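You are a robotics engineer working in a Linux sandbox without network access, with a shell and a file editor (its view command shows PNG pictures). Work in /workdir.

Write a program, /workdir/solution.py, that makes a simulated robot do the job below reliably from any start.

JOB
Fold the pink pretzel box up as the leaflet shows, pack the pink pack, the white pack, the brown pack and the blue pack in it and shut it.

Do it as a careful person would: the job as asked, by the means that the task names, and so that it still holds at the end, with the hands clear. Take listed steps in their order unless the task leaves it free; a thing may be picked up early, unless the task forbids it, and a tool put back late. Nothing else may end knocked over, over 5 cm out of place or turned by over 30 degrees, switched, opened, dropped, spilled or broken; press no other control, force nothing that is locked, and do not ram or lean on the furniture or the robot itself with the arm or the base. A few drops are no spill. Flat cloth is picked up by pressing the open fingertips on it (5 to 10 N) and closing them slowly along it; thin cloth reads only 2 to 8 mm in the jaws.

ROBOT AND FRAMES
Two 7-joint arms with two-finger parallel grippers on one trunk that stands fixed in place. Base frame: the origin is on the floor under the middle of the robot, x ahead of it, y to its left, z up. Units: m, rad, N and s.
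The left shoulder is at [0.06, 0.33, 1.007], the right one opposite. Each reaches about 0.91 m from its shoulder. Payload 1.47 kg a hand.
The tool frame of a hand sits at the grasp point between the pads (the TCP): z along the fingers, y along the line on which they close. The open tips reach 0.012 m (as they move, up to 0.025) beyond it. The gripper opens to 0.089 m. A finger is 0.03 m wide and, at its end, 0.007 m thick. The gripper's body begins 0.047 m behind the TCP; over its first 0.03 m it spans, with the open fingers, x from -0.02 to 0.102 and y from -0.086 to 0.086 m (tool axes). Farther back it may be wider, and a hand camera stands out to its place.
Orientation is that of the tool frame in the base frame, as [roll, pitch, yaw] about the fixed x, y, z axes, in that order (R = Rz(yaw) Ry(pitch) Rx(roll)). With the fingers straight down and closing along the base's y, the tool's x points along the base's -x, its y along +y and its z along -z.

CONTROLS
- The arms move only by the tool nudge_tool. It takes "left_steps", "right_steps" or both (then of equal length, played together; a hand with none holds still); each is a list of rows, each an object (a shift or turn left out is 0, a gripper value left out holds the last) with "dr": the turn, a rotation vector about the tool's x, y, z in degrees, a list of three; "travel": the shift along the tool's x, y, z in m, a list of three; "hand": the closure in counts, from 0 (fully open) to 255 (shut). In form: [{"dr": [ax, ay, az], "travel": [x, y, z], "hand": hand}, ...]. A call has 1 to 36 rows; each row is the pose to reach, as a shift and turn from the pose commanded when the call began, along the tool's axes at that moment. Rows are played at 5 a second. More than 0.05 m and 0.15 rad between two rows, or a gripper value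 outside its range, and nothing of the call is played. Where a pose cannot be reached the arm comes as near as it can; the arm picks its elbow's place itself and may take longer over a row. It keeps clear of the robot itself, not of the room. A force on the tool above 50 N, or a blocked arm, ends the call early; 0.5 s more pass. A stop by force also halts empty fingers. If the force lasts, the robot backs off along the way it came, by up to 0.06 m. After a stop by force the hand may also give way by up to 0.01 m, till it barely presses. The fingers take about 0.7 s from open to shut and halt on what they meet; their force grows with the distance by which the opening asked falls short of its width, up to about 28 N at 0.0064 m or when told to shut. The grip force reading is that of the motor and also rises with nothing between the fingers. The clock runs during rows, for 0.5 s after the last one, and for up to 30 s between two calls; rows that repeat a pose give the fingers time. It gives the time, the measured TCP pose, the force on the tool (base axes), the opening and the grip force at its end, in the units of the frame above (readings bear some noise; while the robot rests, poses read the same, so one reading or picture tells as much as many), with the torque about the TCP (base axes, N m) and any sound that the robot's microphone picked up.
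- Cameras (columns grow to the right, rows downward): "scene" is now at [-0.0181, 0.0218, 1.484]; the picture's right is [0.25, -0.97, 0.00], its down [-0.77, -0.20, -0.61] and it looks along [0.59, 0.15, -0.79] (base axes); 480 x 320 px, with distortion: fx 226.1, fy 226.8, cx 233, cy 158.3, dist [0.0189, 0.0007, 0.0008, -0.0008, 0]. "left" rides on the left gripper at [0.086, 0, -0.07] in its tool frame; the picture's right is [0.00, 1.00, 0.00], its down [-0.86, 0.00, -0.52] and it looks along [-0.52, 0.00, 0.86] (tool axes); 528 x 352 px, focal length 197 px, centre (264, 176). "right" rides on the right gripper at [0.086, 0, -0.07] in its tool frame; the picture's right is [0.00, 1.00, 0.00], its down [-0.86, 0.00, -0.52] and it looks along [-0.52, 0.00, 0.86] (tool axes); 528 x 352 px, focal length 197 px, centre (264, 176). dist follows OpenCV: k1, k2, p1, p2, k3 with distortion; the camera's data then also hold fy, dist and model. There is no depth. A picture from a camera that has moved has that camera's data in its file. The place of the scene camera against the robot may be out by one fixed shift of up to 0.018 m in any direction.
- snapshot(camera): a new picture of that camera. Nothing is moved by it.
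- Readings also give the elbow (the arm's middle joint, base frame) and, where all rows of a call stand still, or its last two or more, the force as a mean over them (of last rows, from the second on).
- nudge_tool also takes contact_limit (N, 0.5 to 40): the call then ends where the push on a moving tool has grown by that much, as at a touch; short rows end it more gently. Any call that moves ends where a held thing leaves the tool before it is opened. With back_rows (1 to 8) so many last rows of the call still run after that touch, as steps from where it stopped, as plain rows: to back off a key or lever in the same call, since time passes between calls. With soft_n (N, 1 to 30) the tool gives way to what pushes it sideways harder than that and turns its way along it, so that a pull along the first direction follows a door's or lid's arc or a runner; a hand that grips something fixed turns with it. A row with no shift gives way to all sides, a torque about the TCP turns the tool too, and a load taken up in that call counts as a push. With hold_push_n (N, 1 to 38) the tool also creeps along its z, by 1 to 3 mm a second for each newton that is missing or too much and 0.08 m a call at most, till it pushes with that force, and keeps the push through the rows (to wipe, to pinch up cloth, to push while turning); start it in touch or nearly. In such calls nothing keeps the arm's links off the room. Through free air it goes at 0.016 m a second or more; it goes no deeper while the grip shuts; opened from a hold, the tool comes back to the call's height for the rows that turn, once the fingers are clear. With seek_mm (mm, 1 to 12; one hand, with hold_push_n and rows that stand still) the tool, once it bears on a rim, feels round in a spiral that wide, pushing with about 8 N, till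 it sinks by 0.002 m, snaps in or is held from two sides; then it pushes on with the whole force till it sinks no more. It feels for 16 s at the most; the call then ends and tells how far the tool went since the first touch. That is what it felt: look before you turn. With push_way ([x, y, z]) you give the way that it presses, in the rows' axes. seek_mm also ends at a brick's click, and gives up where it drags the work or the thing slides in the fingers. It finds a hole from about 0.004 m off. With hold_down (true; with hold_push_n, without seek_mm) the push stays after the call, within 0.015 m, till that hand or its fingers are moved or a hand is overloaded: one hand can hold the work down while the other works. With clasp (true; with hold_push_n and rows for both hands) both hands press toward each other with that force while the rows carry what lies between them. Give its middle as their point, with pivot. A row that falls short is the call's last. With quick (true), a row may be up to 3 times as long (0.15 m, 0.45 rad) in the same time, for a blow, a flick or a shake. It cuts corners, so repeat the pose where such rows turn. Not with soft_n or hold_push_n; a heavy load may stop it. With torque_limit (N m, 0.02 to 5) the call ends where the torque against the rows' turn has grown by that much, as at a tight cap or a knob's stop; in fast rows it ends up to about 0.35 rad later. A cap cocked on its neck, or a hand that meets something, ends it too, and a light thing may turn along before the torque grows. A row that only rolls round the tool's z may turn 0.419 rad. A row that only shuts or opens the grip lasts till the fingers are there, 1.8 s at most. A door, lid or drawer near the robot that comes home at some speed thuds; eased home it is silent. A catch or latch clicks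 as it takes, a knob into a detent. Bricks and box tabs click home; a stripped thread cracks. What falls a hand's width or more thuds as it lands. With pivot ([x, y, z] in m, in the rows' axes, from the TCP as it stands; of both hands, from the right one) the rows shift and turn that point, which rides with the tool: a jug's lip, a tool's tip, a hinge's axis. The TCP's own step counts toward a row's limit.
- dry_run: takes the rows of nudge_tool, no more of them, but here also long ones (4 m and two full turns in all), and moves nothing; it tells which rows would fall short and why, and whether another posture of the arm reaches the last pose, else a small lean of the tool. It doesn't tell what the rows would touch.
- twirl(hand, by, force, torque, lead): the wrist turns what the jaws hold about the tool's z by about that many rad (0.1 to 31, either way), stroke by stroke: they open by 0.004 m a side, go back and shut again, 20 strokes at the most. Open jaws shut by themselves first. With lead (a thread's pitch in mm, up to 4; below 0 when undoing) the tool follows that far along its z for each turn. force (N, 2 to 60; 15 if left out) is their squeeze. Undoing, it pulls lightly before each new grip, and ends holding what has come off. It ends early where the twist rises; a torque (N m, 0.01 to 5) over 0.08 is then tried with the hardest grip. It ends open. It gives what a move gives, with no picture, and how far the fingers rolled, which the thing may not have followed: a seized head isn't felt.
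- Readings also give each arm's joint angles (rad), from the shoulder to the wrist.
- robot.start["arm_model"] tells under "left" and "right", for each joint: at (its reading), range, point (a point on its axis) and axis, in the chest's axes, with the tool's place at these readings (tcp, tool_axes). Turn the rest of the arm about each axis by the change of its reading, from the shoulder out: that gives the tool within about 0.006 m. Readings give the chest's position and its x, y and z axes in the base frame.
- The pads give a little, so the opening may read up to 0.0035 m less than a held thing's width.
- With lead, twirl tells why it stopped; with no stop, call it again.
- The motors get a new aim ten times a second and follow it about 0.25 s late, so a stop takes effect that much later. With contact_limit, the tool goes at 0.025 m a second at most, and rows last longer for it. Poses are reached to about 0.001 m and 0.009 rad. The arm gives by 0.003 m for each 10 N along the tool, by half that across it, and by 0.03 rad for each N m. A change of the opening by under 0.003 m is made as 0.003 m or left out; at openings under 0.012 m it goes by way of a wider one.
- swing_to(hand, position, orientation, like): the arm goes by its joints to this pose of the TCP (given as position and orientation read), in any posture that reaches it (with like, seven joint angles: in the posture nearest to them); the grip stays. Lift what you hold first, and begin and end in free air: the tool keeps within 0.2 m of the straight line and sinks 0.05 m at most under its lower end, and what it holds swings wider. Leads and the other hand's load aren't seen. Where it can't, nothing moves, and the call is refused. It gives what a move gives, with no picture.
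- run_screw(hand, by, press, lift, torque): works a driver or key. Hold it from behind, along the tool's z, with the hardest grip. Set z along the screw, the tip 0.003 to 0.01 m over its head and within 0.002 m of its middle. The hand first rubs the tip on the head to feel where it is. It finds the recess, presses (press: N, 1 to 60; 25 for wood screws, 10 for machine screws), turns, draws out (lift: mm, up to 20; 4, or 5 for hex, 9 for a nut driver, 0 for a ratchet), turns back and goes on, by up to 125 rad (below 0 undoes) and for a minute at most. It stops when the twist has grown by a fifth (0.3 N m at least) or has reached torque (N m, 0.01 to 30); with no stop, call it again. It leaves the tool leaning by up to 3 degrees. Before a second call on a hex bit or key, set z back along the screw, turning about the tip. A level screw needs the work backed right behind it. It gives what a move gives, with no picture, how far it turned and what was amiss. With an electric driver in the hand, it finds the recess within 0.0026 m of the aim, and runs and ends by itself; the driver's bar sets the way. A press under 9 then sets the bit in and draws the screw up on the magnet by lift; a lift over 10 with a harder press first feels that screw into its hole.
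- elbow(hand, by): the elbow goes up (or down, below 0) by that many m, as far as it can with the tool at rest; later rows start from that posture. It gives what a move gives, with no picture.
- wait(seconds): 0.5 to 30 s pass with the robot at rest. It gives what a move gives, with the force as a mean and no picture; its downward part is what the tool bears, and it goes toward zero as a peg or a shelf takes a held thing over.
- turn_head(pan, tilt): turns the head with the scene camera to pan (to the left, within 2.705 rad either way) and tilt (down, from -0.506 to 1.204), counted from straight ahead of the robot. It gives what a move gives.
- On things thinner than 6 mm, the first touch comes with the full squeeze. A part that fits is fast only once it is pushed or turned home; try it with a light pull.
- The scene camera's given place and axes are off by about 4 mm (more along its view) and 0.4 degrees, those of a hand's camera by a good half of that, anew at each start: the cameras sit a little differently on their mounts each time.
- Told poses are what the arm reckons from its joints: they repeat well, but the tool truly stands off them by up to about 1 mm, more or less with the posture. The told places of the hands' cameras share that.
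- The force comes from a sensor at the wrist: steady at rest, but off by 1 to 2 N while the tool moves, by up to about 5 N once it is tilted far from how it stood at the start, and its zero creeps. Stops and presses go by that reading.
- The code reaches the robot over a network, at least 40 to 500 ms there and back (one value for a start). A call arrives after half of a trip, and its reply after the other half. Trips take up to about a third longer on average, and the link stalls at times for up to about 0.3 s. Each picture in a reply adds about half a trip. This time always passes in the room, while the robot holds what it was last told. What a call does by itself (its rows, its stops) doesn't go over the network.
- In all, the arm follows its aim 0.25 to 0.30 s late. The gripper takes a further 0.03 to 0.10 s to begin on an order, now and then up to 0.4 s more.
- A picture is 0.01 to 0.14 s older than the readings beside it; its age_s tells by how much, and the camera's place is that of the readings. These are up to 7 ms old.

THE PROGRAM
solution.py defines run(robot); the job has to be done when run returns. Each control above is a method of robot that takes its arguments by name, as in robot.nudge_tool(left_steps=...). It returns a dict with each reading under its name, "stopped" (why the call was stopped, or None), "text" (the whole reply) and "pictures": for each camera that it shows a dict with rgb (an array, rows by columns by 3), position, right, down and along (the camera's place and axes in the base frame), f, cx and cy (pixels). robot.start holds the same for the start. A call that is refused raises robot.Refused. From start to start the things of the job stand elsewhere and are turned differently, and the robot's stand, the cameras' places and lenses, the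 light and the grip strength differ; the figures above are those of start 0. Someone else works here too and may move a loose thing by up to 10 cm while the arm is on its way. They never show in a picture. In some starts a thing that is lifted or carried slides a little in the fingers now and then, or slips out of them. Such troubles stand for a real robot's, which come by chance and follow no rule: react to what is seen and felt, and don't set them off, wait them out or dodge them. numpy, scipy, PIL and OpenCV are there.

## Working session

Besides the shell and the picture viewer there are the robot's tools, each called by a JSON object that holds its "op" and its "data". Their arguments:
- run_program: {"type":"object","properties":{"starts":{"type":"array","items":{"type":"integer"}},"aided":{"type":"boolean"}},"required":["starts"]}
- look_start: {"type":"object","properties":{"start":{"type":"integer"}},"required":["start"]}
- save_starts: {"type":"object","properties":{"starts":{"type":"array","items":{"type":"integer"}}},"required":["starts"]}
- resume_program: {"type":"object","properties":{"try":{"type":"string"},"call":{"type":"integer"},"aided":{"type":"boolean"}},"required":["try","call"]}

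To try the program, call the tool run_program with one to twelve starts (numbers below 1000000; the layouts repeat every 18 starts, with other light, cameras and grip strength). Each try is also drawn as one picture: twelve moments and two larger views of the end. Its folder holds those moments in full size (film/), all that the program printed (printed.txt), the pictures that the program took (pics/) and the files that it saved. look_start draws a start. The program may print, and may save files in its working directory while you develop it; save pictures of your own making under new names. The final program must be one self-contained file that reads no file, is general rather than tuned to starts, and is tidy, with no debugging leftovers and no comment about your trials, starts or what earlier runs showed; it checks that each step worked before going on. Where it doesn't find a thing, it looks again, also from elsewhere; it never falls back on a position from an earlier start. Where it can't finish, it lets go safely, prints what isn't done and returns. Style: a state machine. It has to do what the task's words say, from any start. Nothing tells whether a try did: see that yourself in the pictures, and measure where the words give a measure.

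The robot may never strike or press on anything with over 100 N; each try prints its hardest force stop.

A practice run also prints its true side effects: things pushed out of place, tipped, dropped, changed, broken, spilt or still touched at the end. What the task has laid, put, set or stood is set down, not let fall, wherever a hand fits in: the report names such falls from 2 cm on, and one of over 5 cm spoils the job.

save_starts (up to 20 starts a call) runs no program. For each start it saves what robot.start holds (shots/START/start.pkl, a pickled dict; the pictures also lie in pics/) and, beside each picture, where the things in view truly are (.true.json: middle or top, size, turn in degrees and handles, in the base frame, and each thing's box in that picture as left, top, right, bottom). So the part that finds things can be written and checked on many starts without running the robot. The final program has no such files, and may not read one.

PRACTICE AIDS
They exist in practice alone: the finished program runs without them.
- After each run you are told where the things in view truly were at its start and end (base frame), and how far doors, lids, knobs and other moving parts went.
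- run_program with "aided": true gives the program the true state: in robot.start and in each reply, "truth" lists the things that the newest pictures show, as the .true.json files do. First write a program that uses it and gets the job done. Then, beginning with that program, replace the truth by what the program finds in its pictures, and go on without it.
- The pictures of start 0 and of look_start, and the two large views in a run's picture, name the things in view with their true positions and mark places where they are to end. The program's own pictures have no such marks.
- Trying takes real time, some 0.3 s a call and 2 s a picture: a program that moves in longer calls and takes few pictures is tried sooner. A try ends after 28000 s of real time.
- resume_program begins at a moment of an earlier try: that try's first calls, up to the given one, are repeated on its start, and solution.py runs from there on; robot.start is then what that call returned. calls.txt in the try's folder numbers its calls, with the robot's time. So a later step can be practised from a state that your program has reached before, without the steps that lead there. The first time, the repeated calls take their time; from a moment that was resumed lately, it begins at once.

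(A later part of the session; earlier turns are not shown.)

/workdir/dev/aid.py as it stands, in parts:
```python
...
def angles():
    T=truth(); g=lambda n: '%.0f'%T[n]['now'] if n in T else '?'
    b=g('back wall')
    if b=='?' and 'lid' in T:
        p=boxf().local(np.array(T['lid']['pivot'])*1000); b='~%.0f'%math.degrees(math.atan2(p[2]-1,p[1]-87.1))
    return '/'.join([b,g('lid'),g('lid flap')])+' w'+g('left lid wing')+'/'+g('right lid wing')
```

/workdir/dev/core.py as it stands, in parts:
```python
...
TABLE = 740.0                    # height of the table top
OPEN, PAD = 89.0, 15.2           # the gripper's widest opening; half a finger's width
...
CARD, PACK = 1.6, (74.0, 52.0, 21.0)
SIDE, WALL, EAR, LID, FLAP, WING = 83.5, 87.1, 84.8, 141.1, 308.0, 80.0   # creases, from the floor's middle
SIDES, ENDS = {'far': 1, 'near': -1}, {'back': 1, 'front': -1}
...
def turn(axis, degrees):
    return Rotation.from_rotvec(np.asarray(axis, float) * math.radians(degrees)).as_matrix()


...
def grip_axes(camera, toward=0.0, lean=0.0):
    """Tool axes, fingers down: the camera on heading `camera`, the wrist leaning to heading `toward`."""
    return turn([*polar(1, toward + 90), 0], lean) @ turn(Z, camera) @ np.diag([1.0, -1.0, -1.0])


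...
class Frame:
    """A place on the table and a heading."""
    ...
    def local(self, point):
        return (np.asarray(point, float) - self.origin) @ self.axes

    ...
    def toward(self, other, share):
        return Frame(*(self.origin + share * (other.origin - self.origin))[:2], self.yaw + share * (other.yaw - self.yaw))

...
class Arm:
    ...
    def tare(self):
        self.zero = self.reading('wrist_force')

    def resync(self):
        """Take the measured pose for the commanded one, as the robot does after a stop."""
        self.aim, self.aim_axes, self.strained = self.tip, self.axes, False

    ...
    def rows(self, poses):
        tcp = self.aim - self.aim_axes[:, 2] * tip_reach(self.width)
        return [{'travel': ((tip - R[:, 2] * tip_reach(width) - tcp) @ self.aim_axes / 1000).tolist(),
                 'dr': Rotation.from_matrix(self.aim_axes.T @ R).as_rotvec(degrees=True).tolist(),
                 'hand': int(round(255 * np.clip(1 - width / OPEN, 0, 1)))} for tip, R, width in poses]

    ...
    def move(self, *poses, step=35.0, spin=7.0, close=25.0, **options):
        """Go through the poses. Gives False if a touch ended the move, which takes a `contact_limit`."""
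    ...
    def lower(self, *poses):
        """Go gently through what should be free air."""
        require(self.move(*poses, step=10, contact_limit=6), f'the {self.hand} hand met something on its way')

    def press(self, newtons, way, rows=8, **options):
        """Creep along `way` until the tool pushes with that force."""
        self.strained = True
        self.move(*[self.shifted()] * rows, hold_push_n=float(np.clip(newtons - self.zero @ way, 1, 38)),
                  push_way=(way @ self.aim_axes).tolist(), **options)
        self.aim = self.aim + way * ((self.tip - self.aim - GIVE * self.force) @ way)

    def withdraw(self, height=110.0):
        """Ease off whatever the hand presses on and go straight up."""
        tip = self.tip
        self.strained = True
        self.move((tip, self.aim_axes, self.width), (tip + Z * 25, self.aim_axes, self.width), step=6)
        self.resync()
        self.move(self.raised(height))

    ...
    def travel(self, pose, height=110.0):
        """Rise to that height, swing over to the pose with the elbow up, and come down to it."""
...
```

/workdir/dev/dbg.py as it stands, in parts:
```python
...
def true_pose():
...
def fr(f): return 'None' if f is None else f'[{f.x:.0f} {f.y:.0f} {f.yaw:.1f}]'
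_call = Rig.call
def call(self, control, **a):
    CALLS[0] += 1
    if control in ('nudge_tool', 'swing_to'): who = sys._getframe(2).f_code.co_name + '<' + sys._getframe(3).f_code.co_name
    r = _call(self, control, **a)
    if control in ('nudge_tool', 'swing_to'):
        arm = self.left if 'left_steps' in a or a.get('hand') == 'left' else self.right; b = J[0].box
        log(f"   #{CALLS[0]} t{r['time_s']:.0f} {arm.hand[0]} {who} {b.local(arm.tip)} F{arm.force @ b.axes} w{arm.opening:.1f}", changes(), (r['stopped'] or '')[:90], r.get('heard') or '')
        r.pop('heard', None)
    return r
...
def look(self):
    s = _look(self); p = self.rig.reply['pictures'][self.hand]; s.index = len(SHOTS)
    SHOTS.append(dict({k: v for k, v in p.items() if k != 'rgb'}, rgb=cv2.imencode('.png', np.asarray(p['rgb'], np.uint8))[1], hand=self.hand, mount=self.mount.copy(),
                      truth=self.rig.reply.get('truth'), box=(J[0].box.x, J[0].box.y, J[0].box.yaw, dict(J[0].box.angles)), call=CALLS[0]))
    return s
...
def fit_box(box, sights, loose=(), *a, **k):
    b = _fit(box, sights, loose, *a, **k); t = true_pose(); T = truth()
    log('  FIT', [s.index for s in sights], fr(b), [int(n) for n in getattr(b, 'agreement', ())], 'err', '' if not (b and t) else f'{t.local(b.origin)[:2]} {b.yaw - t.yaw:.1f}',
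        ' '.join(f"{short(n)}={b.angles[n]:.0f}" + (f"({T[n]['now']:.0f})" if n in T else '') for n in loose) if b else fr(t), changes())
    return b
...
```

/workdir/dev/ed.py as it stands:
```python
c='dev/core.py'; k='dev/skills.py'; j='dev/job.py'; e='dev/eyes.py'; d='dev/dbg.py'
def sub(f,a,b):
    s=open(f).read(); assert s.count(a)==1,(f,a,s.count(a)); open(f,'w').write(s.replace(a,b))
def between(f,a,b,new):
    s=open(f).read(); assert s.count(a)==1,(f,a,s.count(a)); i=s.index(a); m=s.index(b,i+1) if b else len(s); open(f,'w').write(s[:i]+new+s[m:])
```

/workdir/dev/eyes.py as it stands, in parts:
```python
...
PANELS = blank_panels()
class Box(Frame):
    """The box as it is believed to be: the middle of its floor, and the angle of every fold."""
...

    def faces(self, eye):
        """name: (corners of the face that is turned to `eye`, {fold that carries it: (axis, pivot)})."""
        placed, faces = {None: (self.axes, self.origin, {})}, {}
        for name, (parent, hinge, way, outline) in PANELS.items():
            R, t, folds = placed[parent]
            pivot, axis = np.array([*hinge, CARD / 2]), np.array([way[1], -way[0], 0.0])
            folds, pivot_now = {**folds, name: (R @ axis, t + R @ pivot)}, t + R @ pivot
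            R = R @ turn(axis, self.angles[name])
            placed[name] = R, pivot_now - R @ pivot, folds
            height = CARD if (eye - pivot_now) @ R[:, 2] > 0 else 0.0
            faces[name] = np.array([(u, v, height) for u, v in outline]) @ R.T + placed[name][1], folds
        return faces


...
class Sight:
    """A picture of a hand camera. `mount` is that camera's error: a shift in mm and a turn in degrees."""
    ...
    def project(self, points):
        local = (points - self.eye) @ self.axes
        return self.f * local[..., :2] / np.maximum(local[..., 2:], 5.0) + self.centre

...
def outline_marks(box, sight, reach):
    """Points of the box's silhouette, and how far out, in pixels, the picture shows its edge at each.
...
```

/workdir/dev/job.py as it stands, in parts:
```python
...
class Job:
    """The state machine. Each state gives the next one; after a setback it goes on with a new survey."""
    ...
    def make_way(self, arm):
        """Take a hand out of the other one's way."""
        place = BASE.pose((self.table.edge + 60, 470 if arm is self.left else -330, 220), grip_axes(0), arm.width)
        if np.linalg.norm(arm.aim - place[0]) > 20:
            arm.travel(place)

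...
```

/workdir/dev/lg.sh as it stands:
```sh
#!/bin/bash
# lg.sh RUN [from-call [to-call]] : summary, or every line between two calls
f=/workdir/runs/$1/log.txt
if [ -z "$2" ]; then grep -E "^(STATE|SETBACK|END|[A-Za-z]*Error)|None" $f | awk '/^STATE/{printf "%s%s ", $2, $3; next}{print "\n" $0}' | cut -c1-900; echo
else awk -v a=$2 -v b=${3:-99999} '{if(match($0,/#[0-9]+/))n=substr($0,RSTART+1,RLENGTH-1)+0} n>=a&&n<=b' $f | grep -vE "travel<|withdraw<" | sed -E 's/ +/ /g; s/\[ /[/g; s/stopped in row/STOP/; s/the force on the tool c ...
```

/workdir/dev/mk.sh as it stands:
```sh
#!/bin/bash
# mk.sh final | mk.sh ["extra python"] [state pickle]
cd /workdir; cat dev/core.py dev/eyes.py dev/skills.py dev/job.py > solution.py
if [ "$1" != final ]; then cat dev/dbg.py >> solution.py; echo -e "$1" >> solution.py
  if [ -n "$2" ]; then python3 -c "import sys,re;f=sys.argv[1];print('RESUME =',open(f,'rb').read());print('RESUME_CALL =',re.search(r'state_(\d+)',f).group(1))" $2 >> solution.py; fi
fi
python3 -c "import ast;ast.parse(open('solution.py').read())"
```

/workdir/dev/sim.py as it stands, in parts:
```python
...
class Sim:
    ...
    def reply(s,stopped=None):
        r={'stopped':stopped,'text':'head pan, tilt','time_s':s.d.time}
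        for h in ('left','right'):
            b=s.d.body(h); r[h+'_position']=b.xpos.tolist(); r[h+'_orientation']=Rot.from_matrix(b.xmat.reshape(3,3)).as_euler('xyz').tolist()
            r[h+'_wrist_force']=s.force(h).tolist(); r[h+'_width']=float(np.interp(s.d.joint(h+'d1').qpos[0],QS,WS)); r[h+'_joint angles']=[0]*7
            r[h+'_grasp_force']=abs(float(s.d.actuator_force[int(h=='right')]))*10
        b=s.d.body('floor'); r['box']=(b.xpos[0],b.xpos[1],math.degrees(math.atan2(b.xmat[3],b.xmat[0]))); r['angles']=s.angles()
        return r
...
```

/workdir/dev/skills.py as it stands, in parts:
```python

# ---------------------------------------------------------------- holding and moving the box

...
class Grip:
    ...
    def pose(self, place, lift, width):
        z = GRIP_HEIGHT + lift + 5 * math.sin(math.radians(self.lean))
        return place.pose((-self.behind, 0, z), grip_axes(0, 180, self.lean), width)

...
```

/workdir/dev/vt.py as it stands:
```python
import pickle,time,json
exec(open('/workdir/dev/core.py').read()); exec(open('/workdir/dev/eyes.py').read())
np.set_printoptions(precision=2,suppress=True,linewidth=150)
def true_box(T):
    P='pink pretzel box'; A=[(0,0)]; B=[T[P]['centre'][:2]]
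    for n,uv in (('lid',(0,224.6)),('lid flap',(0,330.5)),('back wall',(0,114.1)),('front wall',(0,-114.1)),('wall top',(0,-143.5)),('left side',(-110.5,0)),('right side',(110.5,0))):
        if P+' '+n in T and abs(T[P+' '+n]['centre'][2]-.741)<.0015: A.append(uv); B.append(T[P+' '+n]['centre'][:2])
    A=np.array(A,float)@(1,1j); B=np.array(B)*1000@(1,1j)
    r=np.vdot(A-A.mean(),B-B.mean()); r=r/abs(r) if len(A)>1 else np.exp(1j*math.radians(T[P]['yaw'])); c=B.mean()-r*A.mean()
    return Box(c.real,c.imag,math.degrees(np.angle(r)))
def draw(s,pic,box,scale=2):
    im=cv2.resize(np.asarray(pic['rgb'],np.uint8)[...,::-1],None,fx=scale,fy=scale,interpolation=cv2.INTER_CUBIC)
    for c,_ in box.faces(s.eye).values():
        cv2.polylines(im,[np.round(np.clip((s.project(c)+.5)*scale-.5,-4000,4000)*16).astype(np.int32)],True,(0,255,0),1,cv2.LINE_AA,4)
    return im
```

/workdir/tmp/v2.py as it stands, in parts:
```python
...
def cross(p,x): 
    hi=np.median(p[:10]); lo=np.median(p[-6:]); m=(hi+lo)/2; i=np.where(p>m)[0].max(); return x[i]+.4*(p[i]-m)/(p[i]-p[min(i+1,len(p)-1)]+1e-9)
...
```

```bash
cd /workdir; for s in 6 7 10; do dev/lg.sh 047_start$s; done; grep -E "FIT|drag<align|press<drag" runs/047_start7/log.txt | cut -c1-110 | head -30;  grep -E "FIT|drag<align|press<drag" runs/047_start6/log.txt | cut -c1-110 | head -24
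```

```text
survey#0 clear#13 clear#26 clear#39 
  PACK 10 guess [482 -22 -6.0] seen None true [433 -34 -6.0]

SETBACK clear the brown pack is not where it was
survey#49 clear#55 clear#68 clear#81 clear#94 align#94 
SETBACK align the box would not come to its station
survey#171 clear#178 align#178 
SETBACK align the box would not come to its station

AssertionError: too many

END 344.2 ['fold_sides', 'fold_ears', 'raise_front', 'lock_front', 'raise_back', 'fold_wings', 'fill', 'shut']

survey#0 clear#13 clear#26 clear#39 align#39 
SETBACK align the box would not come to its station
survey#116 clear#131 align#131 
SETBACK align the box would not come to its station
survey#207 clear#213 align#213 
SETBACK align the box would not come to its station

AssertionError: too many

END 395.4 ['fold_sides', 'fold_ears', 'raise_front', 'lock_front', 'raise_back', 'fold_wings', 'fill', 'shut']

survey#0 clear#13 clear#26 clear#39 clear#52 clear#65 clear#78 align#78 fold_sides#103 fold_ears#134 raise_front#178 
SETBACK raise_front the left hand did not come down on the card
survey#213 clear#220 align#220 raise_front#224 
SETBACK raise_front the left hand did not come down on the card
survey#272 clear#279 align#279 raise_front#283 
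SETBACK raise_front the left hand did not come down on the card

AssertionError: too many

END 573.7 ['raise_front', 'lock_front', 'raise_back', 'fold_wings', 'fill', 'shut']

  FIT [0, 1] [467 54 5.6] [282, 356] err [ 2.3 -0.5] -0.0  
  FIT [0, 1, 2, 3, 4] [466 55 5.6] [817, 819] err [ 0.8 -0.2] 0.2  
  FIT [9] [464 54 5.6] [215, 215] err [-0.6 -0.4] 0.0  
   #45 t70 l drag<align [  0.2  25.1 109.7] F[-0.5  0.3  0.8] w88.7   
   #48 t74 l press<drag [ 0.5 24.4  2. ] F[-1.1 -0.3  6. ] w89.3   
   #49 t78 l drag<align [-13.7  53.4   1.8] F[ 1.  -2.5  6.9] w89.3   
  FIT [11] [447 74 0.0] [209, 209] err [-0.6 -0.4] 0.0  
   #55 t84 l drag<align [  0.1  24.9 109.9] F[-0.5 -0.5  0. ] w88.7   
   #58 t89 l press<drag [ 0.5 24.5  1.9] F[-2.4  1.6  7.2] w89.3   
   #59 t93 l drag<align [-1.  30.9  1.6] F[-0.7 -0.5  7.8] w89.3   
  FIT [13] [444 77 -1.1] [212, 212] err [-0.6 -0. ] -0.1  
   #65 t99 l drag<align [ -0.   25.  109.9] F[-0.1  0.6 -0.2] w88.7   
   #68 t103 l press<drag [ 0.7 25.   1.8] F[-1.2  1.1  6.5] w89.3   
   #69 t106 l drag<align [ 1.5 27.1  1.9] F[ 0.3 -1.4  6.1] w89.3   
  FIT [15] [442 79 -1.5] [217, 217] err [-0.3  0.2] 0.2  
   #75 t112 l drag<align [  0.3  24.5 109.7] F[-0.   0.3  0.3] w88.7   
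   #78 t117 l press<drag [ 0.7 24.8  2.1] F[0.3 1.3 4.8] w88.7   
   #79 t120 l drag<align [ 3.5 24.7  1.9] F[ 0.6 -1.2  5.4] w89.3   
  FIT [17] [442 81 -1.8] [216, 216] err [-0.1 -0.3] 0.1  
   #85 t126 l drag<align [ -0.1  24.7 109.8] F[ 0.1  0.3 -0.3] w88.7   
   #88 t130 l press<drag [ 0.6 24.5  2. ] F[-1.4 -0.6  6.3] w89.3   
   #89 t133 l drag<align [ 4.4 23.4  1.9] F[ 0.5 -1.8  6.9] w89.3   
  FIT [19] [441 81 -2.0] [215, 215] err [-0.6  0.2] -0.0  
   #95 t139 l drag<align [  0.7  24.4 109.6] F[-0.3 -0.6 -0.6] w88.7   
   #98 t144 l press<drag [ 0.8 24.5  1.8] F[-1.5  1.5  6.7] w89.3   
   #99 t147 l drag<align [ 3.9 23.   2. ] F[-0.7 -0.8  6.6] w89.3   
  FIT [21] [441 82 -2.3] [215, 215] err [-0.5 -0.3] 0.1  
   #105 t153 l drag<align [  0.5  25.  109.7] F[-0.8 -0.3 -0.1] w88.7   
   #108 t158 l press<drag [ 0.6 24.5  1.8] F[-3.5  1.6  7.1] w89.3   
   #109 t160 l drag<align [ 5.3 22.5  1.7] F[-0.3 -0.9  7.1] w89.3   
  FIT [0, 1] [463 251 14.6] [240, 294] err [ 3.3 -1.2] -0.0  
  FIT [0, 1, 2, 3, 4] [461 251 14.9] [737, 740] err [ 1.3 -1. ] 0.3  
  FIT [11, 12] [461 250 14.9] [295, 296] err [ 1.4 -1.5] 0.3  
  FIT [19] [459 251 14.8] [204, 204] err [ 0.3 -0.4] 0.2  
   #100 t142 l drag<align [ -0.1  24.8 109.8] F[-0.1 -0.2  0.2] w88.7   
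   #103 t147 l press<drag [-0.1 24.5  1.9] F[-3.3  0.8  7.1] w89.3   
   #104 t152 l drag<align [-93.3 -87.8   1.6] F[-0.5  3.1 12.1] w89.6   
  FIT [21] [421 152 -1.9] [182, 182] err [ 0.3 -0.4] 0.1  
   #110 t158 l drag<align [ -0.4  24.7 109.9] F[-0.2 -0.3 -0.1] w88.7   
   #113 t163 l press<drag [ 0.9 24.6  1.9] F[-2.5  0.7  8.2] w89.3   
   #114 t166 l drag<align [-25.9  -1.1   1.6] F[1.4 1.7 4. ] w89.3   
  FIT [23] [410 137 -6.6] [216, 218] err [-0.1 -0.2] 0.0  
   #120 t173 l drag<align [ -0.1  24.7 109.1] F[ 0.4  0.3 -0.8] w88.7   
   #123 t177 l press<drag [ 0.6 24.6  1.7] F[-3.  -0.1  7.3] w89.3   
   #124 t180 l drag<align [-14.2  14.4   1.9] F[0.8 2.1 7. ] w89.3   
  FIT [25] [407 134 -7.9] [180, 180] err [ 0.6 -0.1] 0.3  
   #130 t186 l drag<align [ -0.1  25.1 110.4] F[ 0.  -0.2  0.5] w88.7   
   #133 t191 l press<drag [ 0.3 24.5  1.9] F[-2.6 -0.7  7.1] w89.3   
   #134 t194 l drag<align [-11.9  18.2   1.9] F[2.2 1.4 6.6] w89.3   
  FIT [27] [404 133 -8.5] [181, 181] err [ 0.3 -0.5] 0.1  
   #140 t200 l drag<align [ -0.4  24.1 109.6] F[ 0.2  0.1 -0.6] w88.7   
   #143 t205 l press<drag [ 0.2 24.8  1.9] F[-2.8  0.7  7.7] w89.3   
   #144 t208 l drag<align [-10.3  19.5   1.8] F[1.8 1.2 7.2] w89.3   
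  FIT [29] [403 132 -9.0] [182, 182] err [ 0.2 -0.4] 0.1  
```

```bash
cd /workdir; python3 - <<'E'
exec(open('dev/ed.py').read())
sub(c,'''    def call(self, control''','''    def move_both(self, left, right, **options):
        """Take both hands through their poses, one row each."""
        stopped = self.call('nudge_tool', left_steps=self.left.rows(left), right_steps=self.right.rows(right), **options)['stopped']
        for arm, poses in ((self.left, left), (self.right, right)):
            arm.aim, arm.aim_axes, arm.width = poses[-1]
            if stopped:
                arm.resync()

    def call(self, control''')
E
cat > /tmp/x.py <<'E'
def align(self):
    L, R = self.left, self.right
    self.make_way(R)
    def say(tag, want):
        t = true_pose(); print(tag, 'want', fr(want), 'got', fr(t)); self.box = self.box.at(t)
    L.travel(self.box.pose((10, 60, 190), grip_axes(0), OPEN)); L.look(); say('start', self.box)
    for width, lean, n, by in ((OPEN, 0, 7, (30, 0)), (OPEN, 0, 7, (0, 30)), (OPEN, 0, 15, (-21, -21)), (0, 0, 7, (21, 21)), (0, 25, 7, (-21, 21)), (0, 25, 15, (-10, -30))):
        at = lambda f, z: f.pose((0, 0, z), grip_axes(0, 180, lean), width)
        b = self.box; g = Frame(b.x + by[0], b.y + by[1], b.yaw)
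        L.move(at(b, 30)); L.tare(); L.lower(at(b, 8)); L.press(n, -Z); d = L.aim[2] - TABLE
        L.move(at(g, d), step=14); F = L.force; L.withdraw(30); say(f'w{width} lean{lean} n{n} F{F}', g)
    for width, lean, by in ((0, 0, (0, 0, -12)), (0, 25, (-10, 10, -12)), (OPEN, 0, (10, 0, 20))):
        b = self.box; g = Frame(b.x + by[0], b.y + by[1], b.yaw + by[2])
        ats = [lambda f, z: f.pose((0, 200, z), grip_axes(0), width), lambda f, z: f.pose((0, -115, z), grip_axes(0, 180, lean), width)]
        for a, at in zip((L, R), ats):
            a.travel(at(b, 30), height=30 if a.height < 50 else 110); a.tare(); a.lower(at(b, 8))
        for a in (L, R): a.press(8, -Z, hold_down=True)
        self.rig.move_both(*[[at(b.toward(g, s), a.aim[2] - TABLE) for s in np.linspace(0, 1, 9)] for a, at in zip((L, R), ats)], hold_push_n=8)
        F = (L.force, R.force, self.rig.reply['stopped']); L.withdraw(30); R.withdraw(30); say(f'two w{width} lean{lean} {F}', g)
Job.align = align
E
dev/mk.sh "$(cat /tmp/x.py)" runs/047_start7/state_39_align.pkl
```

```text
(no output)
```

{"op": "resume_program", "data": {"try": "047_start7", "call": 39, "aided": true}}

```text
start 7: the program ran to its end; ended at 179 s after 77 calls; force stops 0; side effects: none; picture: runs/048_start7/film.png
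truly, at the start (base frame, m): pink pretzel box middle [0.465, 0.055, 0.741], turned 6.0 degrees; pink pack middle [0.476, -0.217, 0.75], turned -96.0 degrees; pink pretzel box inside top [0.465, 0.056, 0.742], turned 6.0 degrees; white pack middle [0.384, -0.176, 0.75], turned 12.0 degrees; brown pack middle [0.593, -0.194, 0.75], turned 177.0 degrees; blue pack middle [0.692, -0.148, 0.75], turned -115.0 degrees; pink pretzel box left side middle [0.355, 0.044, 0.741], turned to -0.0 degrees (shut 90.0, open 0.0); pink pretzel box left front ear middle [0.366, -0.069, 0.741], turned to 0.0 degrees (shut 90.0, open 0.0); pink pretzel box left back ear middle [0.344, 0.157, 0.741], turned to 0.0 degrees (shut 90.0, open 0.0); pink pretzel box front wall middle [0.476, -0.059, 0.741], turned to -0.0 degrees (shut 90.0, open 0.0); pink pretzel box back wall middle [0.454, 0.168, 0.741], turned to -0.0 degrees (shut 90.0, open 0.0); pink pretzel box wall top middle [0.479, -0.088, 0.741], turned to -0.0 degrees (shut 90.0, open 0.0); pink pretzel box inner wall middle [0.481, -0.117, 0.741], turned to -0.0 degrees (shut 90.0, open 0.0); pink pretzel box right side middle [0.575, 0.065, 0.741], turned to 0.0 degrees (shut 90.0, open 0.0); pink pretzel box right front ear middle [0.586, -0.048, 0.741], turned to -0.0 degrees (shut 90.0, open 0.0); pink pretzel box right back ear middle [0.564, 0.178, 0.741], turned to 0.0 degrees (shut 90.0, open 0.0)
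truly, at the end (base frame, m): pink pretzel box middle [0.481, 0.071, 0.741], turned 4.0 degrees; pink pack middle [0.476, -0.217, 0.75], turned -96.0 degrees; pink pretzel box inside top [0.481, 0.073, 0.742], turned 4.0 degrees; white pack middle [0.394, -0.336, 0.75], turned -90.0 degrees; brown pack middle [0.594, -0.28, 0.75], turned -179.0 degrees; pink pretzel box front wall middle [0.489, -0.043, 0.741], turned to 0.0 degrees (shut 90.0, open 0.0); pink pretzel box lid middle [0.465, 0.296, 0.741], turned to -0.0 degrees (shut 90.0, open 0.0); pink pretzel box wall top middle [0.491, -0.072, 0.741], turned to -0.0 degrees (shut 90.0, open 0.0); pink pretzel box inner wall middle [0.493, -0.101, 0.741], turned to 0.0 degrees (shut 90.0, open 0.0); pink pretzel box back wall middle [0.473, 0.185, 0.741], turned to -0.0 degrees (shut 90.0, open 0.0); pink pretzel box left lid wing middle [0.364, 0.292, 0.741], turned to 0.1 degrees (shut 90.0, open 0.0); pink pretzel box right front ear middle [0.599, -0.035, 0.741], turned to 0.0 degrees (shut 90.0, open 0.0); pink pretzel box right lid wing middle [0.566, 0.306, 0.741], turned to 0.1 degrees (shut 90.0, open 0.0); pink pretzel box left front ear middle [0.379, -0.05, 0.741], turned to 0.0 degrees (shut 90.0, open 0.0); pink pretzel box left back ear middle [0.363, 0.177, 0.741], turned to 0.0 degrees (shut 90.0, open 0.0); pink pretzel box lid flap middle [0.458, 0.402, 0.741], turned to 0.0 degrees (shut 90.0, open 0.0)
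truly, parts that move: pink pretzel box left side turns from 90 (shut) to 0 (open) degrees: -0 at the start, -0 to -0 on the way, 0 at the end; pink pretzel box left front ear turns from 90 (shut) to 0 (open) degrees: 0 at the start, 0 to 0 on the way, 0 at the end; pink pretzel box left back ear turns from 90 (shut) to 0 (open) degrees: 0 at the start, 0 to 0 on the way, 0 at the end; pink pretzel box front wall turns from 90 (shut) to 0 (open) degrees: -0 at the start, -0 to -0 on the way, 0 at the end; pink pretzel box back wall turns from 90 (shut) to 0 (open) degrees: -0 at the start, -0.1 to -0 on the way, -0 at the end; pink pretzel box wall top turns from 90 (shut) to 0 (open) degrees: -0 at the start, -0 to 0.1 on the way, -0 at the end; pink pretzel box inner wall turns from 90 (shut) to 0 (open) degrees: -0 at the start, -0 to -0 on the way, 0 at the end; pink pretzel box right side turns from 90 (shut) to 0 (open) degrees: 0 at the start, 0 to 0.1 on the way, 0.1 at the end
start want [466 55 5.6] got [465 55 5.6]
w89.0 lean0 n7 F[-3.4 -0.2  7.2] want [495 55 5.6] got [490 54 6.2]
w89.0 lean0 n7 F[-0.6 -1.8  4.4] want [490 84 6.2] got [492 73 6.2]
w89.0 lean0 n15 F[ 4.   3.3 11.7] want [471 52 6.2] got [477 55 5.9]
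w0 lean0 n7 F[-1.8 -1.6  4.9] want [498 76 5.9] got [493 69 6.7]
w0 lean25 n7 F[ 2.1 -1.   5.4] want [472 90 6.7] got [478 82 5.9]
w0 lean25 n15 F[ 0.6  4.9 12.8] want [468 52 5.9] got [474 59 5.9]
two w0 lean0 (array([-3.4,  1.5,  7.5]), array([ 2.9, -2.1,  7.8]), None) want [474 59 -6.1] got [475 61 -2.6]
two w0 lean25 (array([-2.8,  0.6,  6.2]), array([ 4.7, -3.6, 14.4]), None) want [465 71 -14.6] got [470 71 -10.6]
two w89.0 lean0 (array([3.4, 1. , 5.9]), array([-3.1, -0.5,  7.2]), None) want [480 71 9.4] got [481 71 4.0]
Not done: the sides are not up, the ears are not in, the front wall is not up, the inner wall is not in its slots, the back wall is not up, the wings and the flap are not in, not every pack is in the box, the lid is not shut.
```

```bash
cd /workdir; dev/lg.sh 047_start10 103 213 | cut -c1-150
```

```text
STATE fold_sides #103 t177
 #104 t179 l stand_by<pin [10. 290.6 165.6] F[-0.2 -0.1 0.2] w88.8 
 FIT [20] [538 133 -15.4] [128, 128] err [-0.2 1.3] -0.2 
 #106 t182 r pin<fold_sides [-0.5 -45.2 109.6] F[-0.2 -0.1 0.5] w58.0 
 FIT [21] [538 133 -15.4] [128, 128] err [-0.2 1.3] -0.1 
 #109 t185 r apply<pin [-0.1 -44.7 69.9] F[-0.1 -0.3 0.5] w0.0 
 #110 t189 r lower<apply [-0.4 -45.3 9.1] F[0.3 0.1 0.1] w0.0 
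 #111 t191 r press<settle_on [0.4 -44.1 3.1] F[-3.5 -4.4 14. ] w0.0 
 #112 t192 r settle_on<apply [-1.2 -46.8 3.4] F[2.3 3.1 10.7] w0.0 
 #113 t195 r press<settle_on [-1.2 -46.9 3. ] F[-3.6 -5.3 27.9] w0.0 
 #114 t196 r settle_on<apply [-1.2 -46.9 3.1] F[3. 3.8 22.5] w0.0 
 #115 t198 r press<settle_on [-1.2 -46.8 3.2] F[1.3 1.2 28.2] w0.0 
 FIT [22] [537 132 -15.5] [128, 129] err [-0.5 1.2] -0.1 
 #117 t202 l fold_panel<fold [99.7 39.9 110.1] F[-0.1 0.2 -0.3] w88.8 
 #119 t205 l fold_panel<fold [96.5 39.9 5.1] F[0.3 0.1 0.6] w88.8 
 #120 t207 l press<fold_panel [97.3 40.1 2.5] F[0.2 0.6 3.6] w89.2 
 #121 t210 l press<fold_panel [92.4 40. 2.8] F[7.4 -0.1 0.7] w88.8 
 #122 t213 l press<fold_panel [95.7 40.1 -0.1] F[3. 0.7 13.3] w90.0 
 #123 t218 l fold_panel<fold [9.5 39.8 25.3] F[3.8 0.3 5.1] w88.8 fs=142 ffe=-7 fbe=-7 
 #124 t221 l fold_panel<fold [56.4 39.9 78.8] F[0.1 -0.2 0.4] w88.8 fs=74 fbe=-0 ffe=-0 
 #125 t222 l fold<fold_sides [90.9 40.1 149.2] F[-0.2 -0.1 0.1] w88.8 
 READ [23] far side 76.0 74.1
 FIT [23] [537 130 -15.2] [105, 106] err [0.2 -0.7] 0.1 fs=75(74) 
 #127 t226 l fold_panel<fold [-100.3 40.1 110.5] F[-0.3 -0.2 0.4] w88.8 
 #129 t229 l lower<fold_panel [-95.8 39.6 0.4] F[0.2 0.4 0.2] w88.8 
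 #130 t232 l press<fold_panel [-92.8 40. 0.2] F[-5.7 0.5 2.7] w88.8 
 #131 t238 l fold_panel<fold [-5.6 39.9 28.6] F[-4.5 -0.3 5.1] w88.8 ns=145 nfe=-12 nbe=-12 
 #132 t240 l fold_panel<fold [-54.5 39.9 83.8] F[0.3 0.2 0.2] w88.8 ns=75 nfe=-2 nbe=-2 
 #133 t242 l fold<fold_sides [-92.3 39.8 149.3] F[0.5 0.2 -0.1] w88.8 
 READ [24] near side 72.0 75.0
 FIT [24] [535 131 -15.2] [101, 102] err [-1.6 -0.8] 0.1 fs=75(74) ns=76(75) 
STATE fold_ears #134 t242
 #135 t244 l fold_ears<g [-89.7 39.9 161.7] F[0.4 0.1 0.2] w0.0 
 #136 t247 l fold_ear<fold_ears [137.5 127.7 90.3] F[0.1 0.2 0.4] w0.0 
 #138 t250 l fold_ear<fold_ears [137.7 127. 12. ] F[0.2 0.1 0.4] w0.0 
 #139 t255 l fold_ear<fold_ears [68.3 56.4 21.7] F[-0.5 0.3 0.4] w0.0 fbe=163 fs=63 
 #140 t258 l fold_ear<fold_ears [40.8 76.5 91.6] F[0.2 0.1 0.1] w0.0 fbe=84 
 #141 t260 l fold_ear<fold_ears [-137.2 128. 89.9] F[0.3 0.1 0. ] w0.0 
 #143 t262 l fold_ear<fold_ears [-136.2 127.4 11.4] F[0.2 0.3 0.2] w0.0 
 #144 t268 l fold_ear<fold_ears [-67.4 56.3 22.5] F[0.5 -0.1 0.2] w0.0 nbe=167 ns=63 
 #145 t270 l fold_ear<fold_ears [-40.3 76.4 90.9] F[0.6 -0. 0.2] w0.0 nbe=86 
 #147 t274 l stand_by<fold_ears [10. 288.5 164.4] F[0.2 0.1 0.3] w0.0 
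 READ [25] far back ear 84.0 84.3
 READ [25] near back ear 88.0 85.8
 FIT [25] [537 132 -15.3] [139, 144] err [0. 1.4] -0.1 fs=63(63) fbe=84(84) ns=64(63) nbe=88(86) 
 #151 t280 r stand_by<unpin [10.1 -190.5 165. ] F[0.2 0.4 -0.1] w0.0 
 #153 t282 r stand_by<pin [10.1 -189.9 165.1] F[0.2 0.6 0.2] w0.0 
 FIT [27] [535 130 -15.1] [116, 116] err [-1.6 -1.4] 0.2 fs=63 fbe=84 ns=64 nbe=84 
 #155 t285 l pin<fold_ears [0.5 45.5 110.4] F[0.2 -0. 0.4] w0.0 
 FIT [28] [535 130 -15.1] [116, 116] err [-1.9 -1.3] 0.2 fs=63(63) fbe=84(84) ns=64(63) nbe=83(86) 
 #157 t287 l apply<pin [0.5 46. 70.1] F[0.5 -0.2 0.4] w0.0 
 #158 t290 l lower<apply [0.3 46. 9.3] F[-0.1 0.3 -0.1] w0.0 
 #159 t293 l press<settle_on [0.8 46.1 2.7] F[-4.7 0.1 14.3] w0.0 
 #160 t294 l settle_on<apply [-1.4 46. 3.2] F[4. 0.1 9.8] w0.0 
 #161 t296 l press<settle_on [-1.3 46.1 2.4] F[-4.3 0.4 27.2] w0.0 
 #162 t298 l settle_on<apply [-1.2 46. 2.5] F[1.9 -0.3 24.4] w0.0 
 #163 t299 l press<settle_on [-1.2 46. 2.5] F[0.5 -0.5 28.2] w0.0 
 FIT [29] [534 131 -15.1] [116, 116] err [-1.5 -1.8] 0.2 fs=63(63) fbe=84(84) ns=64(63) nbe=83(86) 
 #165 t301 r fold_ears<g [11.6 -187.8 165.3] F[0.4 0.5 0.3] w0.0 
 #166 t303 r fold_ear<fold_ears [137.3 -127.4 90.2] F[0.4 0. 0.2] w0.0 
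 #168 t305 r fold_ear<fold_ears [136.8 -127.5 12.9] F[0.2 0.5 0.3] w0.0 
 #169 t311 r fold_ear<fold_ears [67.7 -56.7 22.8] F[-0.2 0.5 0.6] w0.0 ffe=161 
 #170 t314 r fold_ear<fold_ears [40.4 -77.1 90.5] F[0.3 0.4 0.3] w0.0 ffe=83 
 #171 t316 r fold_ear<fold_ears [-137.4 -127.5 89.9] F[0.3 0.4 0.1] w0.0 
 #173 t319 r fold_ear<fold_ears [-137.1 -127.9 11.1] F[0.4 0.3 0.3] w0.0 
 #174 t324 r fold_ear<fold_ears [-67.9 -56.6 21.6] F[0.7 0.5 0.8] w0.0 nfe=166 
 #175 t327 r fold_ear<fold_ears [-40.5 -76.6 90.7] F[0.3 0.4 0.1] w0.0 nfe=86 
 #177 t330 r stand_by<fold_ears [9.6 -189.1 164.9] F[0.3 0.4 0.1] w0.0 
 READ [30] far front ear 84.0 82.6
 READ [30] near front ear 84.0 85.5
 FIT [30] [534 131 -15.1] [125, 129] err [-1.5 -1.7] 0.2 fs=62(62) fbe=84(84) ffe=85(83) ns=63(62) nbe=83(86) nfe=84(86) 
STATE raise_front #178 t330
 #179 t332 r square_sides<raise_front [10.8 -190.3 164.9] F[0.3 0.3 0.4] w0.0 
 #180 t335 r straighten_side<square_sides [139.2 -49.9 89.8] F[0.3 0.5 0.2] w0.0 
 #182 t338 r straighten_side<square_sides [139.1 -49.6 36.3] F[0.4 0.6 0.3] w0.0 
 #183 t340 r straighten_side<square_sides [118.8 -50.2 39.7] F[0.3 0.5 0.1] w0.0 fs=75 
 #184 t341 r straighten_side<square_sides [123.1 -50.2 89.5] F[0.3 0.4 0.2] w0.0 
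 #185 t343 r straighten_side<square_sides [-139.9 -50.1 89.5] F[0.4 0.1 0.2] w0.0 
 #187 t346 r straighten_side<square_sides [-139.6 -49.8 35.9] F[0.4 0.4 0.5] w0.0 
 #188 t348 r straighten_side<square_sides [-119.5 -50.6 40.2] F[0.3 0.6 0.2] w0.0 ns=76 
 #189 t349 r straighten_side<square_sides [-123.3 -50.1 89.6] F[0.4 0.2 -0.2] w0.0 
 #191 t352 r stand_by<square_sides [9.8 -189.3 165.3] F[0.4 0.5 0.4] w0.0 
 #195 t360 l stand_by<unpin [10.3 291.2 164.7] F[-0.4 0.7 -0.1] w0.0 
 #197 t362 r stand_by<pin [10.2 -190.5 164.9] F[0.3 0.5 0.5] w0.0 
 FIT [33] [535 131 -15.1] [125, 127] err [-0.9 -1.6] 0.2 fs=75 fbe=84 ffe=87(83) ns=77 nbe=81 nfe=85(86) 
 #199 t366 l pin<square_sides [-0.1 87.6 109.3] F[-0.1 -0. -0.2] w0.0 
 FIT [34] [535 131 -15.1] [123, 126] err [-1.2 -1.7] 0.1 fs=75(75) fbe=84(84) ffe=89(83) ns=77(76) nbe=81(86) nfe=85(86) 
 #202 t370 l apply<pin [0.2 87.6 75. ] F[-0.1 -0. -0.1] w88.8 
 #203 t371 l lower<apply [0.4 87.9 59.4] F[-0.2 0. 1.3] w88.8 
 #204 t374 l press<settle_on [1.5 87.9 51.5] F[0.1 0.5 3.6] w90.4 ns=84 fs=82 
 #205 t375 l settle_on<apply [1.3 88. 51.1] F[-0.3 0.5 3.5] w90.4 
 #206 t377 l press<settle_on [1.9 88.6 41.6] F[-6.2 0.3 16.3] w91.6 fs=92 ns=92 
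 #207 t378 l settle_on<apply [1.5 88.4 41.8] F[2.1 0.6 12.9] w91.2 
 #208 t380 l press<settle_on [1.5 88.4 41.8] F[0.7 0.3 16. ] w91.2 
SETBACK raise_front the left hand did not come down on the card
 #211 t384 l open_up<let_go [1.5 88.4 41.8] F[0.7 0.3 16.2] w91.2 
STATE survey #213 t388
```

```bash
cd /workdir; ls dev/old; grep -n -i -B1 -A12 "def hold_ears\|def hold_back\|back ears" dev/old/*.py | head -60; grep -i "hold\|ear" runs/02[6-9]_start7/printed.txt | head -20
```

```text
aid.py
core.py
skills.py
t2.py
dev/old/skills.py-127-
dev/old/skills.py:128:def hold_ears(arm, box, newtons=16):
dev/old/skills.py:129:    """Press on both back ears: that keeps the sides upright and the box in place."""
dev/old/skills.py-130-    at = lambda z: box.pose((0, 88, z), grip_axes(90), OPEN)
dev/old/skills.py-131-    arm.move(arm.shifted(0 * Z, OPEN))
dev/old/skills.py-132-    arm.swing(at(110))
dev/old/skills.py-133-    arm.move(at(72))
dev/old/skills.py-134-    arm.tare()
dev/old/skills.py-135-    arm.move(at(53), step=4)
dev/old/skills.py-136-    arm.press(newtons, -Z, rows=10)
dev/old/skills.py-137-    arm.move(arm.shifted(arm.force * (GIVE, GIVE, 0)))
dev/old/skills.py-138-    arm.press(newtons, -Z, rows=4, hold_down=True)
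dev/old/skills.py-139-
dev/old/skills.py-140-
dev/old/skills.py-141-def wall_grip(box, z=25.0, width=0.0):
runs/027_start7/printed.txt:ears #19 t183 [458 57 5.7] rs=92 ls=92 F[-1.1 -0.6 15.7] w91.6 
```

```bash
cd /workdir; cat >> dev/vt.py <<'E'
NAMES = {'left side': 'near side', 'right side': 'far side', 'lid flap': 'flap', 'left lid wing': 'near wing', 'right lid wing': 'far wing',
         **{f'{a} {e} ear': f'{b} {e} ear' for a, b in (('left', 'near'), ('right', 'far')) for e in ENDS}}
def load(run):
    S=pickle.load(open(f'/workdir/runs/{run}/shots.pkl','rb'))
    for s in S: s['rgb']=cv2.imdecode(s['rgb'],1)
    return S
def tbox(s):
    T={NAMES.get(n,n):t for t in s['truth'] for n in [t['name'].replace('pink pretzel box ','')]}
    if 'pink pretzel box' not in T: return None
    t=T['pink pretzel box']; A=[(0,0)]; B=[t['centre'][:2]]
    for n, uv in (('back wall', (0, WALL)), ('front wall', (0, -WALL)), ('far side', (SIDE, 0)), ('near side', (-SIDE, 0))):
        if n in T: A.append(uv); B.append(T[n]['pivot'][:2])
    A = np.array(A, float) @ (1, 1j); B = np.array(B) * 1000 @ (1, 1j)
    r = np.vdot(A - A.mean(), B - B.mean()); r = r / abs(r) if len(A) > 2 else np.exp(1j * math.radians(t['yaw'])); c = B.mean() - r * A.mean()
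    return Box(c.real, c.imag, math.degrees(np.angle(r)), {**s['box'][3], **{n:t['now'] for n,t in T.items() if n in PANELS}})
E
cat > /tmp/p.py <<'E'
exec(open('/workdir/dev/vt.py').read())
for run in ('047_start10','047_start6','047_start7'):
  S=load(run); print(run,S[0].keys() if run.endswith('10') else '')
  for i,s in list(enumerate(S))[:36:2]:
    t=tbox(s)
    if t is None: continue
    mount=[x for x in S if x['hand']==s['hand']][-1]['mount']
    g=Sight(s,mount); b=fit_box(t,[g])
    if b is None: continue
    p,n,o,_,w=outline_marks(b,g,3)
    J=np.stack([((g.project(p+m)-g.project(p))*n).sum(-1) for m in (X,Y,np.cross(Z,p-b.origin)*.01745)]+[np.ones(len(p))],1)
    k=np.abs(o)<1.5; x=np.linalg.lstsq(J[k],o[k],rcond=None)[0]
    print(i,s['hand'][0],'eye',t.local(g.eye).round(),'err',t.local(b.origin)[:2],'with swell',t.local(b.origin+[*x[:2],0])[:2],round(x[3],2),k.sum())
E
python3 /tmp/p.py
```

```text
047_start10 dict_keys(['position', 'right', 'down', 'along', 'f', 'cx', 'cy', 'age_s', 'rgb', 'hand', 'mount', 'truth', 'box', 'call'])
0 l eye [-136.   69.  404.] err [-0.72 -0.05] with swell [-0.71 -0.07] 0.06 175
2 l eye [-194.  199.  293.] err [-0.9  -0.37] with swell [-0.86 -0.43] 0.08 160
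4 r eye [  12. -225.  290.] err [-0.63 -0.24] with swell [-0.67 -0.19] 0.07 161
6 r eye [ -61. -155.  136.] err [-0.14 -2.32] with swell [-0.13 -2.94] -0.75 38
8 r eye [ 146. -264.  137.] err [-2.1  -3.04] with swell [-2.17 -3.15] -0.12 50
10 r eye [ 235. -204.  136.] err [-0.52 -2.24] with swell [-0.23 -2.86] -0.47 98
12 r eye [ 222. -112.  171.] err [ 1.16 -1.5 ] with swell [ 1.05 -1.36] 0.13 46
16 l eye [ 63.  19. 271.] err [-1.38 -0.45] with swell [-1.44 -0.45] -0.07 126
18 l eye [ 81.  24. 270.] err [-0.68 -0.46] with swell [-0.61 -0.5 ] 0.03 153
20 l eye [ 93. 290. 246.] err [-0.18  1.34] with swell [0.23 1.03] 0.27 128
22 l eye [ 92. 291. 246.] err [-0.4   1.23] with swell [-0.17  1.09] 0.14 128
24 l eye [-92. 122. 230.] err [-0.94 -0.64] with swell [-1.04 -0.51] -0.5 102
26 r eye [  92. -188.  256.] err [-1.64 -1.19] with swell [-1.65 -1.18] 0.02 117
28 r eye [  92. -187.  255.] err [-1.74 -1.08] with swell [-1.74 -1.11] -0.01 117
30 r eye [  91. -189.  255.] err [-1.52 -1.51] with swell [-1.52 -1.38] 0.11 124
32 l eye [ 91. 289. 257.] err [1.01 0.82] with swell [1.08 0.93] -0.07 143
34 r eye [  92. -190.  255.] err [-1.25 -1.59] with swell [-1.21 -1.53] 0.05 122
047_start6 
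0 l eye [ 84.  18. 401.] err [ 1.32 -1.19] with swell [ 1.29 -1.18] 0.06 194
2 l eye [ -6. 286. 289.] err [ 1.14 -0.56] with swell [ 1.06 -0.62] 0.1 151
4 r eye [ -60. -267.  292.] err [ 1.42 -1.05] with swell [ 1.46 -0.95] 0.09 150
6 r eye [-167. -131.  137.] err [-1.16 -1.86] with swell [-1.26 -2.46] -0.65 42
10 r eye [  31. -300.  138.] err [ 0.07 -0.88] with swell [-1.07 -1.68] -0.77 55
12 r eye [ -47. -486.  403.] err [ 1.44 -1.83] with swell [ 1.5 -1.5] 0.15 101
14 r eye [ -67. -295.  137.] err [-0.24 -0.76] with swell [ 0.75 -0.28] 0.83 45
16 r eye [ 147. -325.  168.] err [ 0.48 -2.82] with swell [-0.54 -1.29] 1.61 20
18 r eye [  89. -320.  138.] err [ 0.73 -1.79] with swell [-1.04 -2.76] -0.99 60
20 l eye [ 41. -52. 267.] err [ 0.06 -0.12] with swell [ 0.   -0.19] -0.04 158
22 l eye [ 59. -20. 269.] err [0.18 0.  ] with swell [ 0.05 -0.1 ] -0.07 160
24 l eye [ 66.  -7. 268.] err [ 0.31 -0.14] with swell [ 0.18 -0.19] -0.09 163
26 l eye [ 68.  -3. 268.] err [ 0.65 -0.03] with swell [ 0.53 -0.1 ] -0.07 163
28 l eye [ 70.  -2. 268.] err [ 0.55 -0.15] with swell [ 0.38 -0.2 ] -0.12 163
30 l eye [ 71.  -0. 268.] err [ 0.42 -0.09] with swell [ 0.42 -0.17] 0.06 163
32 l eye [ 70.   1. 268.] err [ 0.49 -0.41] with swell [ 0.41 -0.43] -0.03 166
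34 r eye [ 191. -335.  403.] err [ 1.26 -0.96] with swell [ 1.18 -0.34] 0.35 140
047_start7 
0 l eye [ 96. 228. 401.] err [1.41 0.46] with swell [1.35 0.45] 0.18 194
2 l eye [-21. 285. 290.] err [ 0.73 -0.56] with swell [ 0.64 -0.73] 0.22 156
4 r eye [ -36. -221.  295.] err [ 0.9  -0.24] with swell [ 0.95 -0.19] 0.07 165
6 r eye [-113. -138.  140.] err [-2.47 -2.69] with swell [-2.5  -3.14] -0.55 39
8 r eye [ 114. -176.  142.] err [-0.62 -2.29] with swell [ 3.07 -6.99] -7.11 27
10 l eye [ 69. -10. 269.] err [-0.32 -0.2 ] with swell [-0.26 -0.19] 0.02 164
12 l eye [ 74. -13. 269.] err [-0.28  0.42] with swell [-0.23  0.4 ] -0.01 167
14 l eye [ 77. -12. 268.] err [-0.25  0.82] with swell [-0.22  0.79] -0.12 166
16 l eye [ 78. -13. 267.] err [0.12 0.03] with swell [0.2  0.01] -0.12 167
18 l eye [ 79. -14. 269.] err [-0.21  0.56] with swell [-0.11  0.5 ] -0.04 165
20 l eye [ 79. -13. 269.] err [-0.33  0.05] with swell [-0.18  0.04] -0.06 167
22 l eye [ 80. -13. 268.] err [-0.    0.35] with swell [0.12 0.32] -0.01 166
24 r eye [ 112. -306.  407.] err [1.79 0.09] with swell [1.8  0.23] 0.16 153
26 r eye [ 243. -244.  407.] err [2.14 0.22] with swell [ 1.94 -0.03] 0.13 116
28 r eye [  46. -432.  407.] err [ 1.29 -1.52] with swell [ 1.28 -1.49] 0.02 112
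30 l eye [ 77. -12. 268.] err [-0.08 -0.02] with swell [-0.02 -0.05] -0.05 167
32 l eye [ 78. -13. 269.] err [-0.51  0.2 ] with swell [-0.5   0.17] -0.01 166
34 l eye [ 78. -12. 268.] err [-0.29  0.3 ] with swell [-0.31  0.25] -0.1 167
```

```bash
cd /workdir; python3 - <<'E'
exec(open('dev/ed.py').read())
between(e,"    def faces(self, eye):","# ------",'''    def faces(self):
        """name: (corners of that panel, {fold that carries it: (axis, pivot)})."""
        placed, faces = {None: (self.axes, self.origin + Z * CARD / 2, {})}, {}
        for name, (parent, hinge, way, outline) in PANELS.items():
            R, t, folds = placed[parent]
            pivot, axis = np.array([*hinge, 0.0]), np.array([way[1], -way[0], 0.0])
            folds = {**folds, name: (R @ axis, t + R @ pivot)}
            R = R @ turn(axis, self.angles[name])
            t = folds[name][1] - R @ pivot
            placed[name], faces[name] = (R, t, folds), (np.array([(u, v, 0) for u, v in outline]) @ R.T + t, folds)
        return faces


''')
import re
for f in (e,j,'dev/vt.py'):
    s=open(f).read(); open(f,'w').write(re.sub(r'faces\((sight\.eye|self\.eye|s\.eye|Z)\)','faces()',s))
E
cat > /tmp/p.py <<'E'
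exec(open('/workdir/dev/vt.py').read())
for run in ('047_start10','047_start6','047_start7'):
  S=load(run); M={'left':np.zeros(6),'right':np.zeros(6)}
  G=[Sight(s,M[s['hand']]) for s in S[:5]]; t=tbox(S[0]); b=fit_box(t,G,mounts=(M['left'],M['right'])); print(run,t.local(b.origin)[:2],M)
  out=[]
  for i,s in list(enumerate(S))[5:36]:
    t=tbox(s)
    if t is None: continue
    g=Sight(s,M[s['hand']]); b=fit_box(t,[g])
    if b is None: continue
    out.append(f"{i}{s['hand'][0]} v{t.local(g.eye)[1]:.0f} {t.local(b.origin)[0]:.1f},{t.local(b.origin)[1]:.1f}")
  print(' | '.join(out))
E
python3 /tmp/p.py
```

```text
047_start10 [-0.62 -0.19] {'left': array([ 0.43,  1.03,  3.6 , -0.21,  0.07,  0.1 ]), 'right': array([-2.  , -0.14,  6.23,  0.34, -0.01, -0.43])}
5r v-156 -0.4,-2.3 | 6r v-156 -0.4,-2.4 | 7r v-263 -2.0,-2.7 | 8r v-264 -2.3,-2.9 | 9r v-200 -0.7,-1.7 | 10r v-204 -0.5,-2.2 | 11r v-109 0.8,-1.0 | 12r v-111 0.7,-1.2 | 13r v-156 0.2,-3.6 | 15l v60 -0.9,-0.0 | 16l v20 -1.5,-0.4 | 17l v62 -0.9,-0.1 | 18l v24 -0.8,-0.4 | 19l v62 -0.9,0.0 | 20l v290 -0.3,1.5 | 21l v290 -0.2,1.4 | 22l v291 -0.5,1.4 | 23l v124 -0.8,-0.7 | 25l v288 0.7,1.6 | 26r v-187 -2.1,-1.1 | 27r v-187 -2.1,-1.1 | 28r v-187 -2.3,-1.0 | 29r v-188 -1.8,-1.6 | 30r v-189 -1.8,-1.8 | 31r v-189 -1.6,-1.7 | 32l v289 0.8,1.0 | 34r v-190 -1.5,-1.7 | 35l v152 -0.1,0.2
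047_start6 [ 1.48 -0.96] {'left': array([ 0.33,  0.46,  7.  , -0.05,  0.26, -0.43]), 'right': array([-0.8 ,  0.85,  4.92,  0.07, -0.14, -0.21])}
5r v-133 -1.2,-1.8 | 6r v-131 -1.5,-1.8 | 7r v-321 -1.3,-0.7 | 9r v-305 -0.5,-0.2 | 10r v-299 0.0,-0.6 | 11l v18 1.5,-1.5 | 12r v-486 1.6,-1.8 | 13r v-301 -0.2,-0.0 | 14r v-295 -0.3,-0.4 | 15r v-323 1.4,-1.3 | 16r v-325 0.8,-2.7 | 17r v-319 0.4,-1.0 | 18r v-319 0.6,-1.6 | 19l v59 0.2,-0.3 | 20l v-52 -0.0,0.1 | 21l v58 0.2,-0.4 | 22l v-20 0.1,0.2 | 23l v62 -0.2,-0.2 | 24l v-7 0.2,0.0 | 25l v54 0.5,0.0 | 26l v-3 0.5,0.1 | 27l v56 0.2,-0.4 | 28l v-2 0.4,0.0 | 29l v59 0.1,-0.3 | 30l v-0 0.3,0.0 | 31l v59 0.6,-0.4 | 32l v1 0.4,-0.2 | 33l v178 2.3,-0.5 | 34r v-335 1.5,-0.9 | 35l v59 -0.2,-0.2
047_start7 [ 1.12 -0.03] {'left': array([-1.81, -0.66,  5.69,  0.03,  0.  ,  0.1 ]), 'right': array([-0.54,  1.14,  1.49,  0.01,  0.12, -0.13])}
5r v-135 -2.3,-2.7 | 6r v-138 -2.7,-2.6 | 7r v-175 0.1,-2.1 | 8r v-176 -0.9,-2.3 | 9l v62 -0.7,-0.4 | 10l v-10 -0.5,-0.1 | 11l v63 -0.8,-0.4 | 12l v-13 -0.4,0.5 | 13l v62 -0.7,-0.0 | 14l v-12 -0.4,0.9 | 15l v61 -0.5,0.2 | 16l v-13 -0.0,0.1 | 17l v59 -0.2,-0.3 | 18l v-14 -0.4,0.6 | 19l v59 -0.7,0.2 | 20l v-12 -0.5,0.1 | 21l v59 -0.7,-0.3 | 22l v-13 -0.1,0.4 | 23l v215 2.0,0.5 | 24r v-306 1.9,0.1 | 25l v160 2.1,0.1 | 26r v-244 2.3,0.2 | 27l v332 1.3,1.6 | 28r v-432 1.3,-1.5 | 29l v62 -0.6,0.3 | 30l v-12 -0.2,0.1 | 31l v58 -0.5,-0.1 | 32l v-13 -0.7,0.3 | 33l v58 -0.8,0.1 | 34l v-12 -0.4,0.3 | 35l v65 -0.9,0.1
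```

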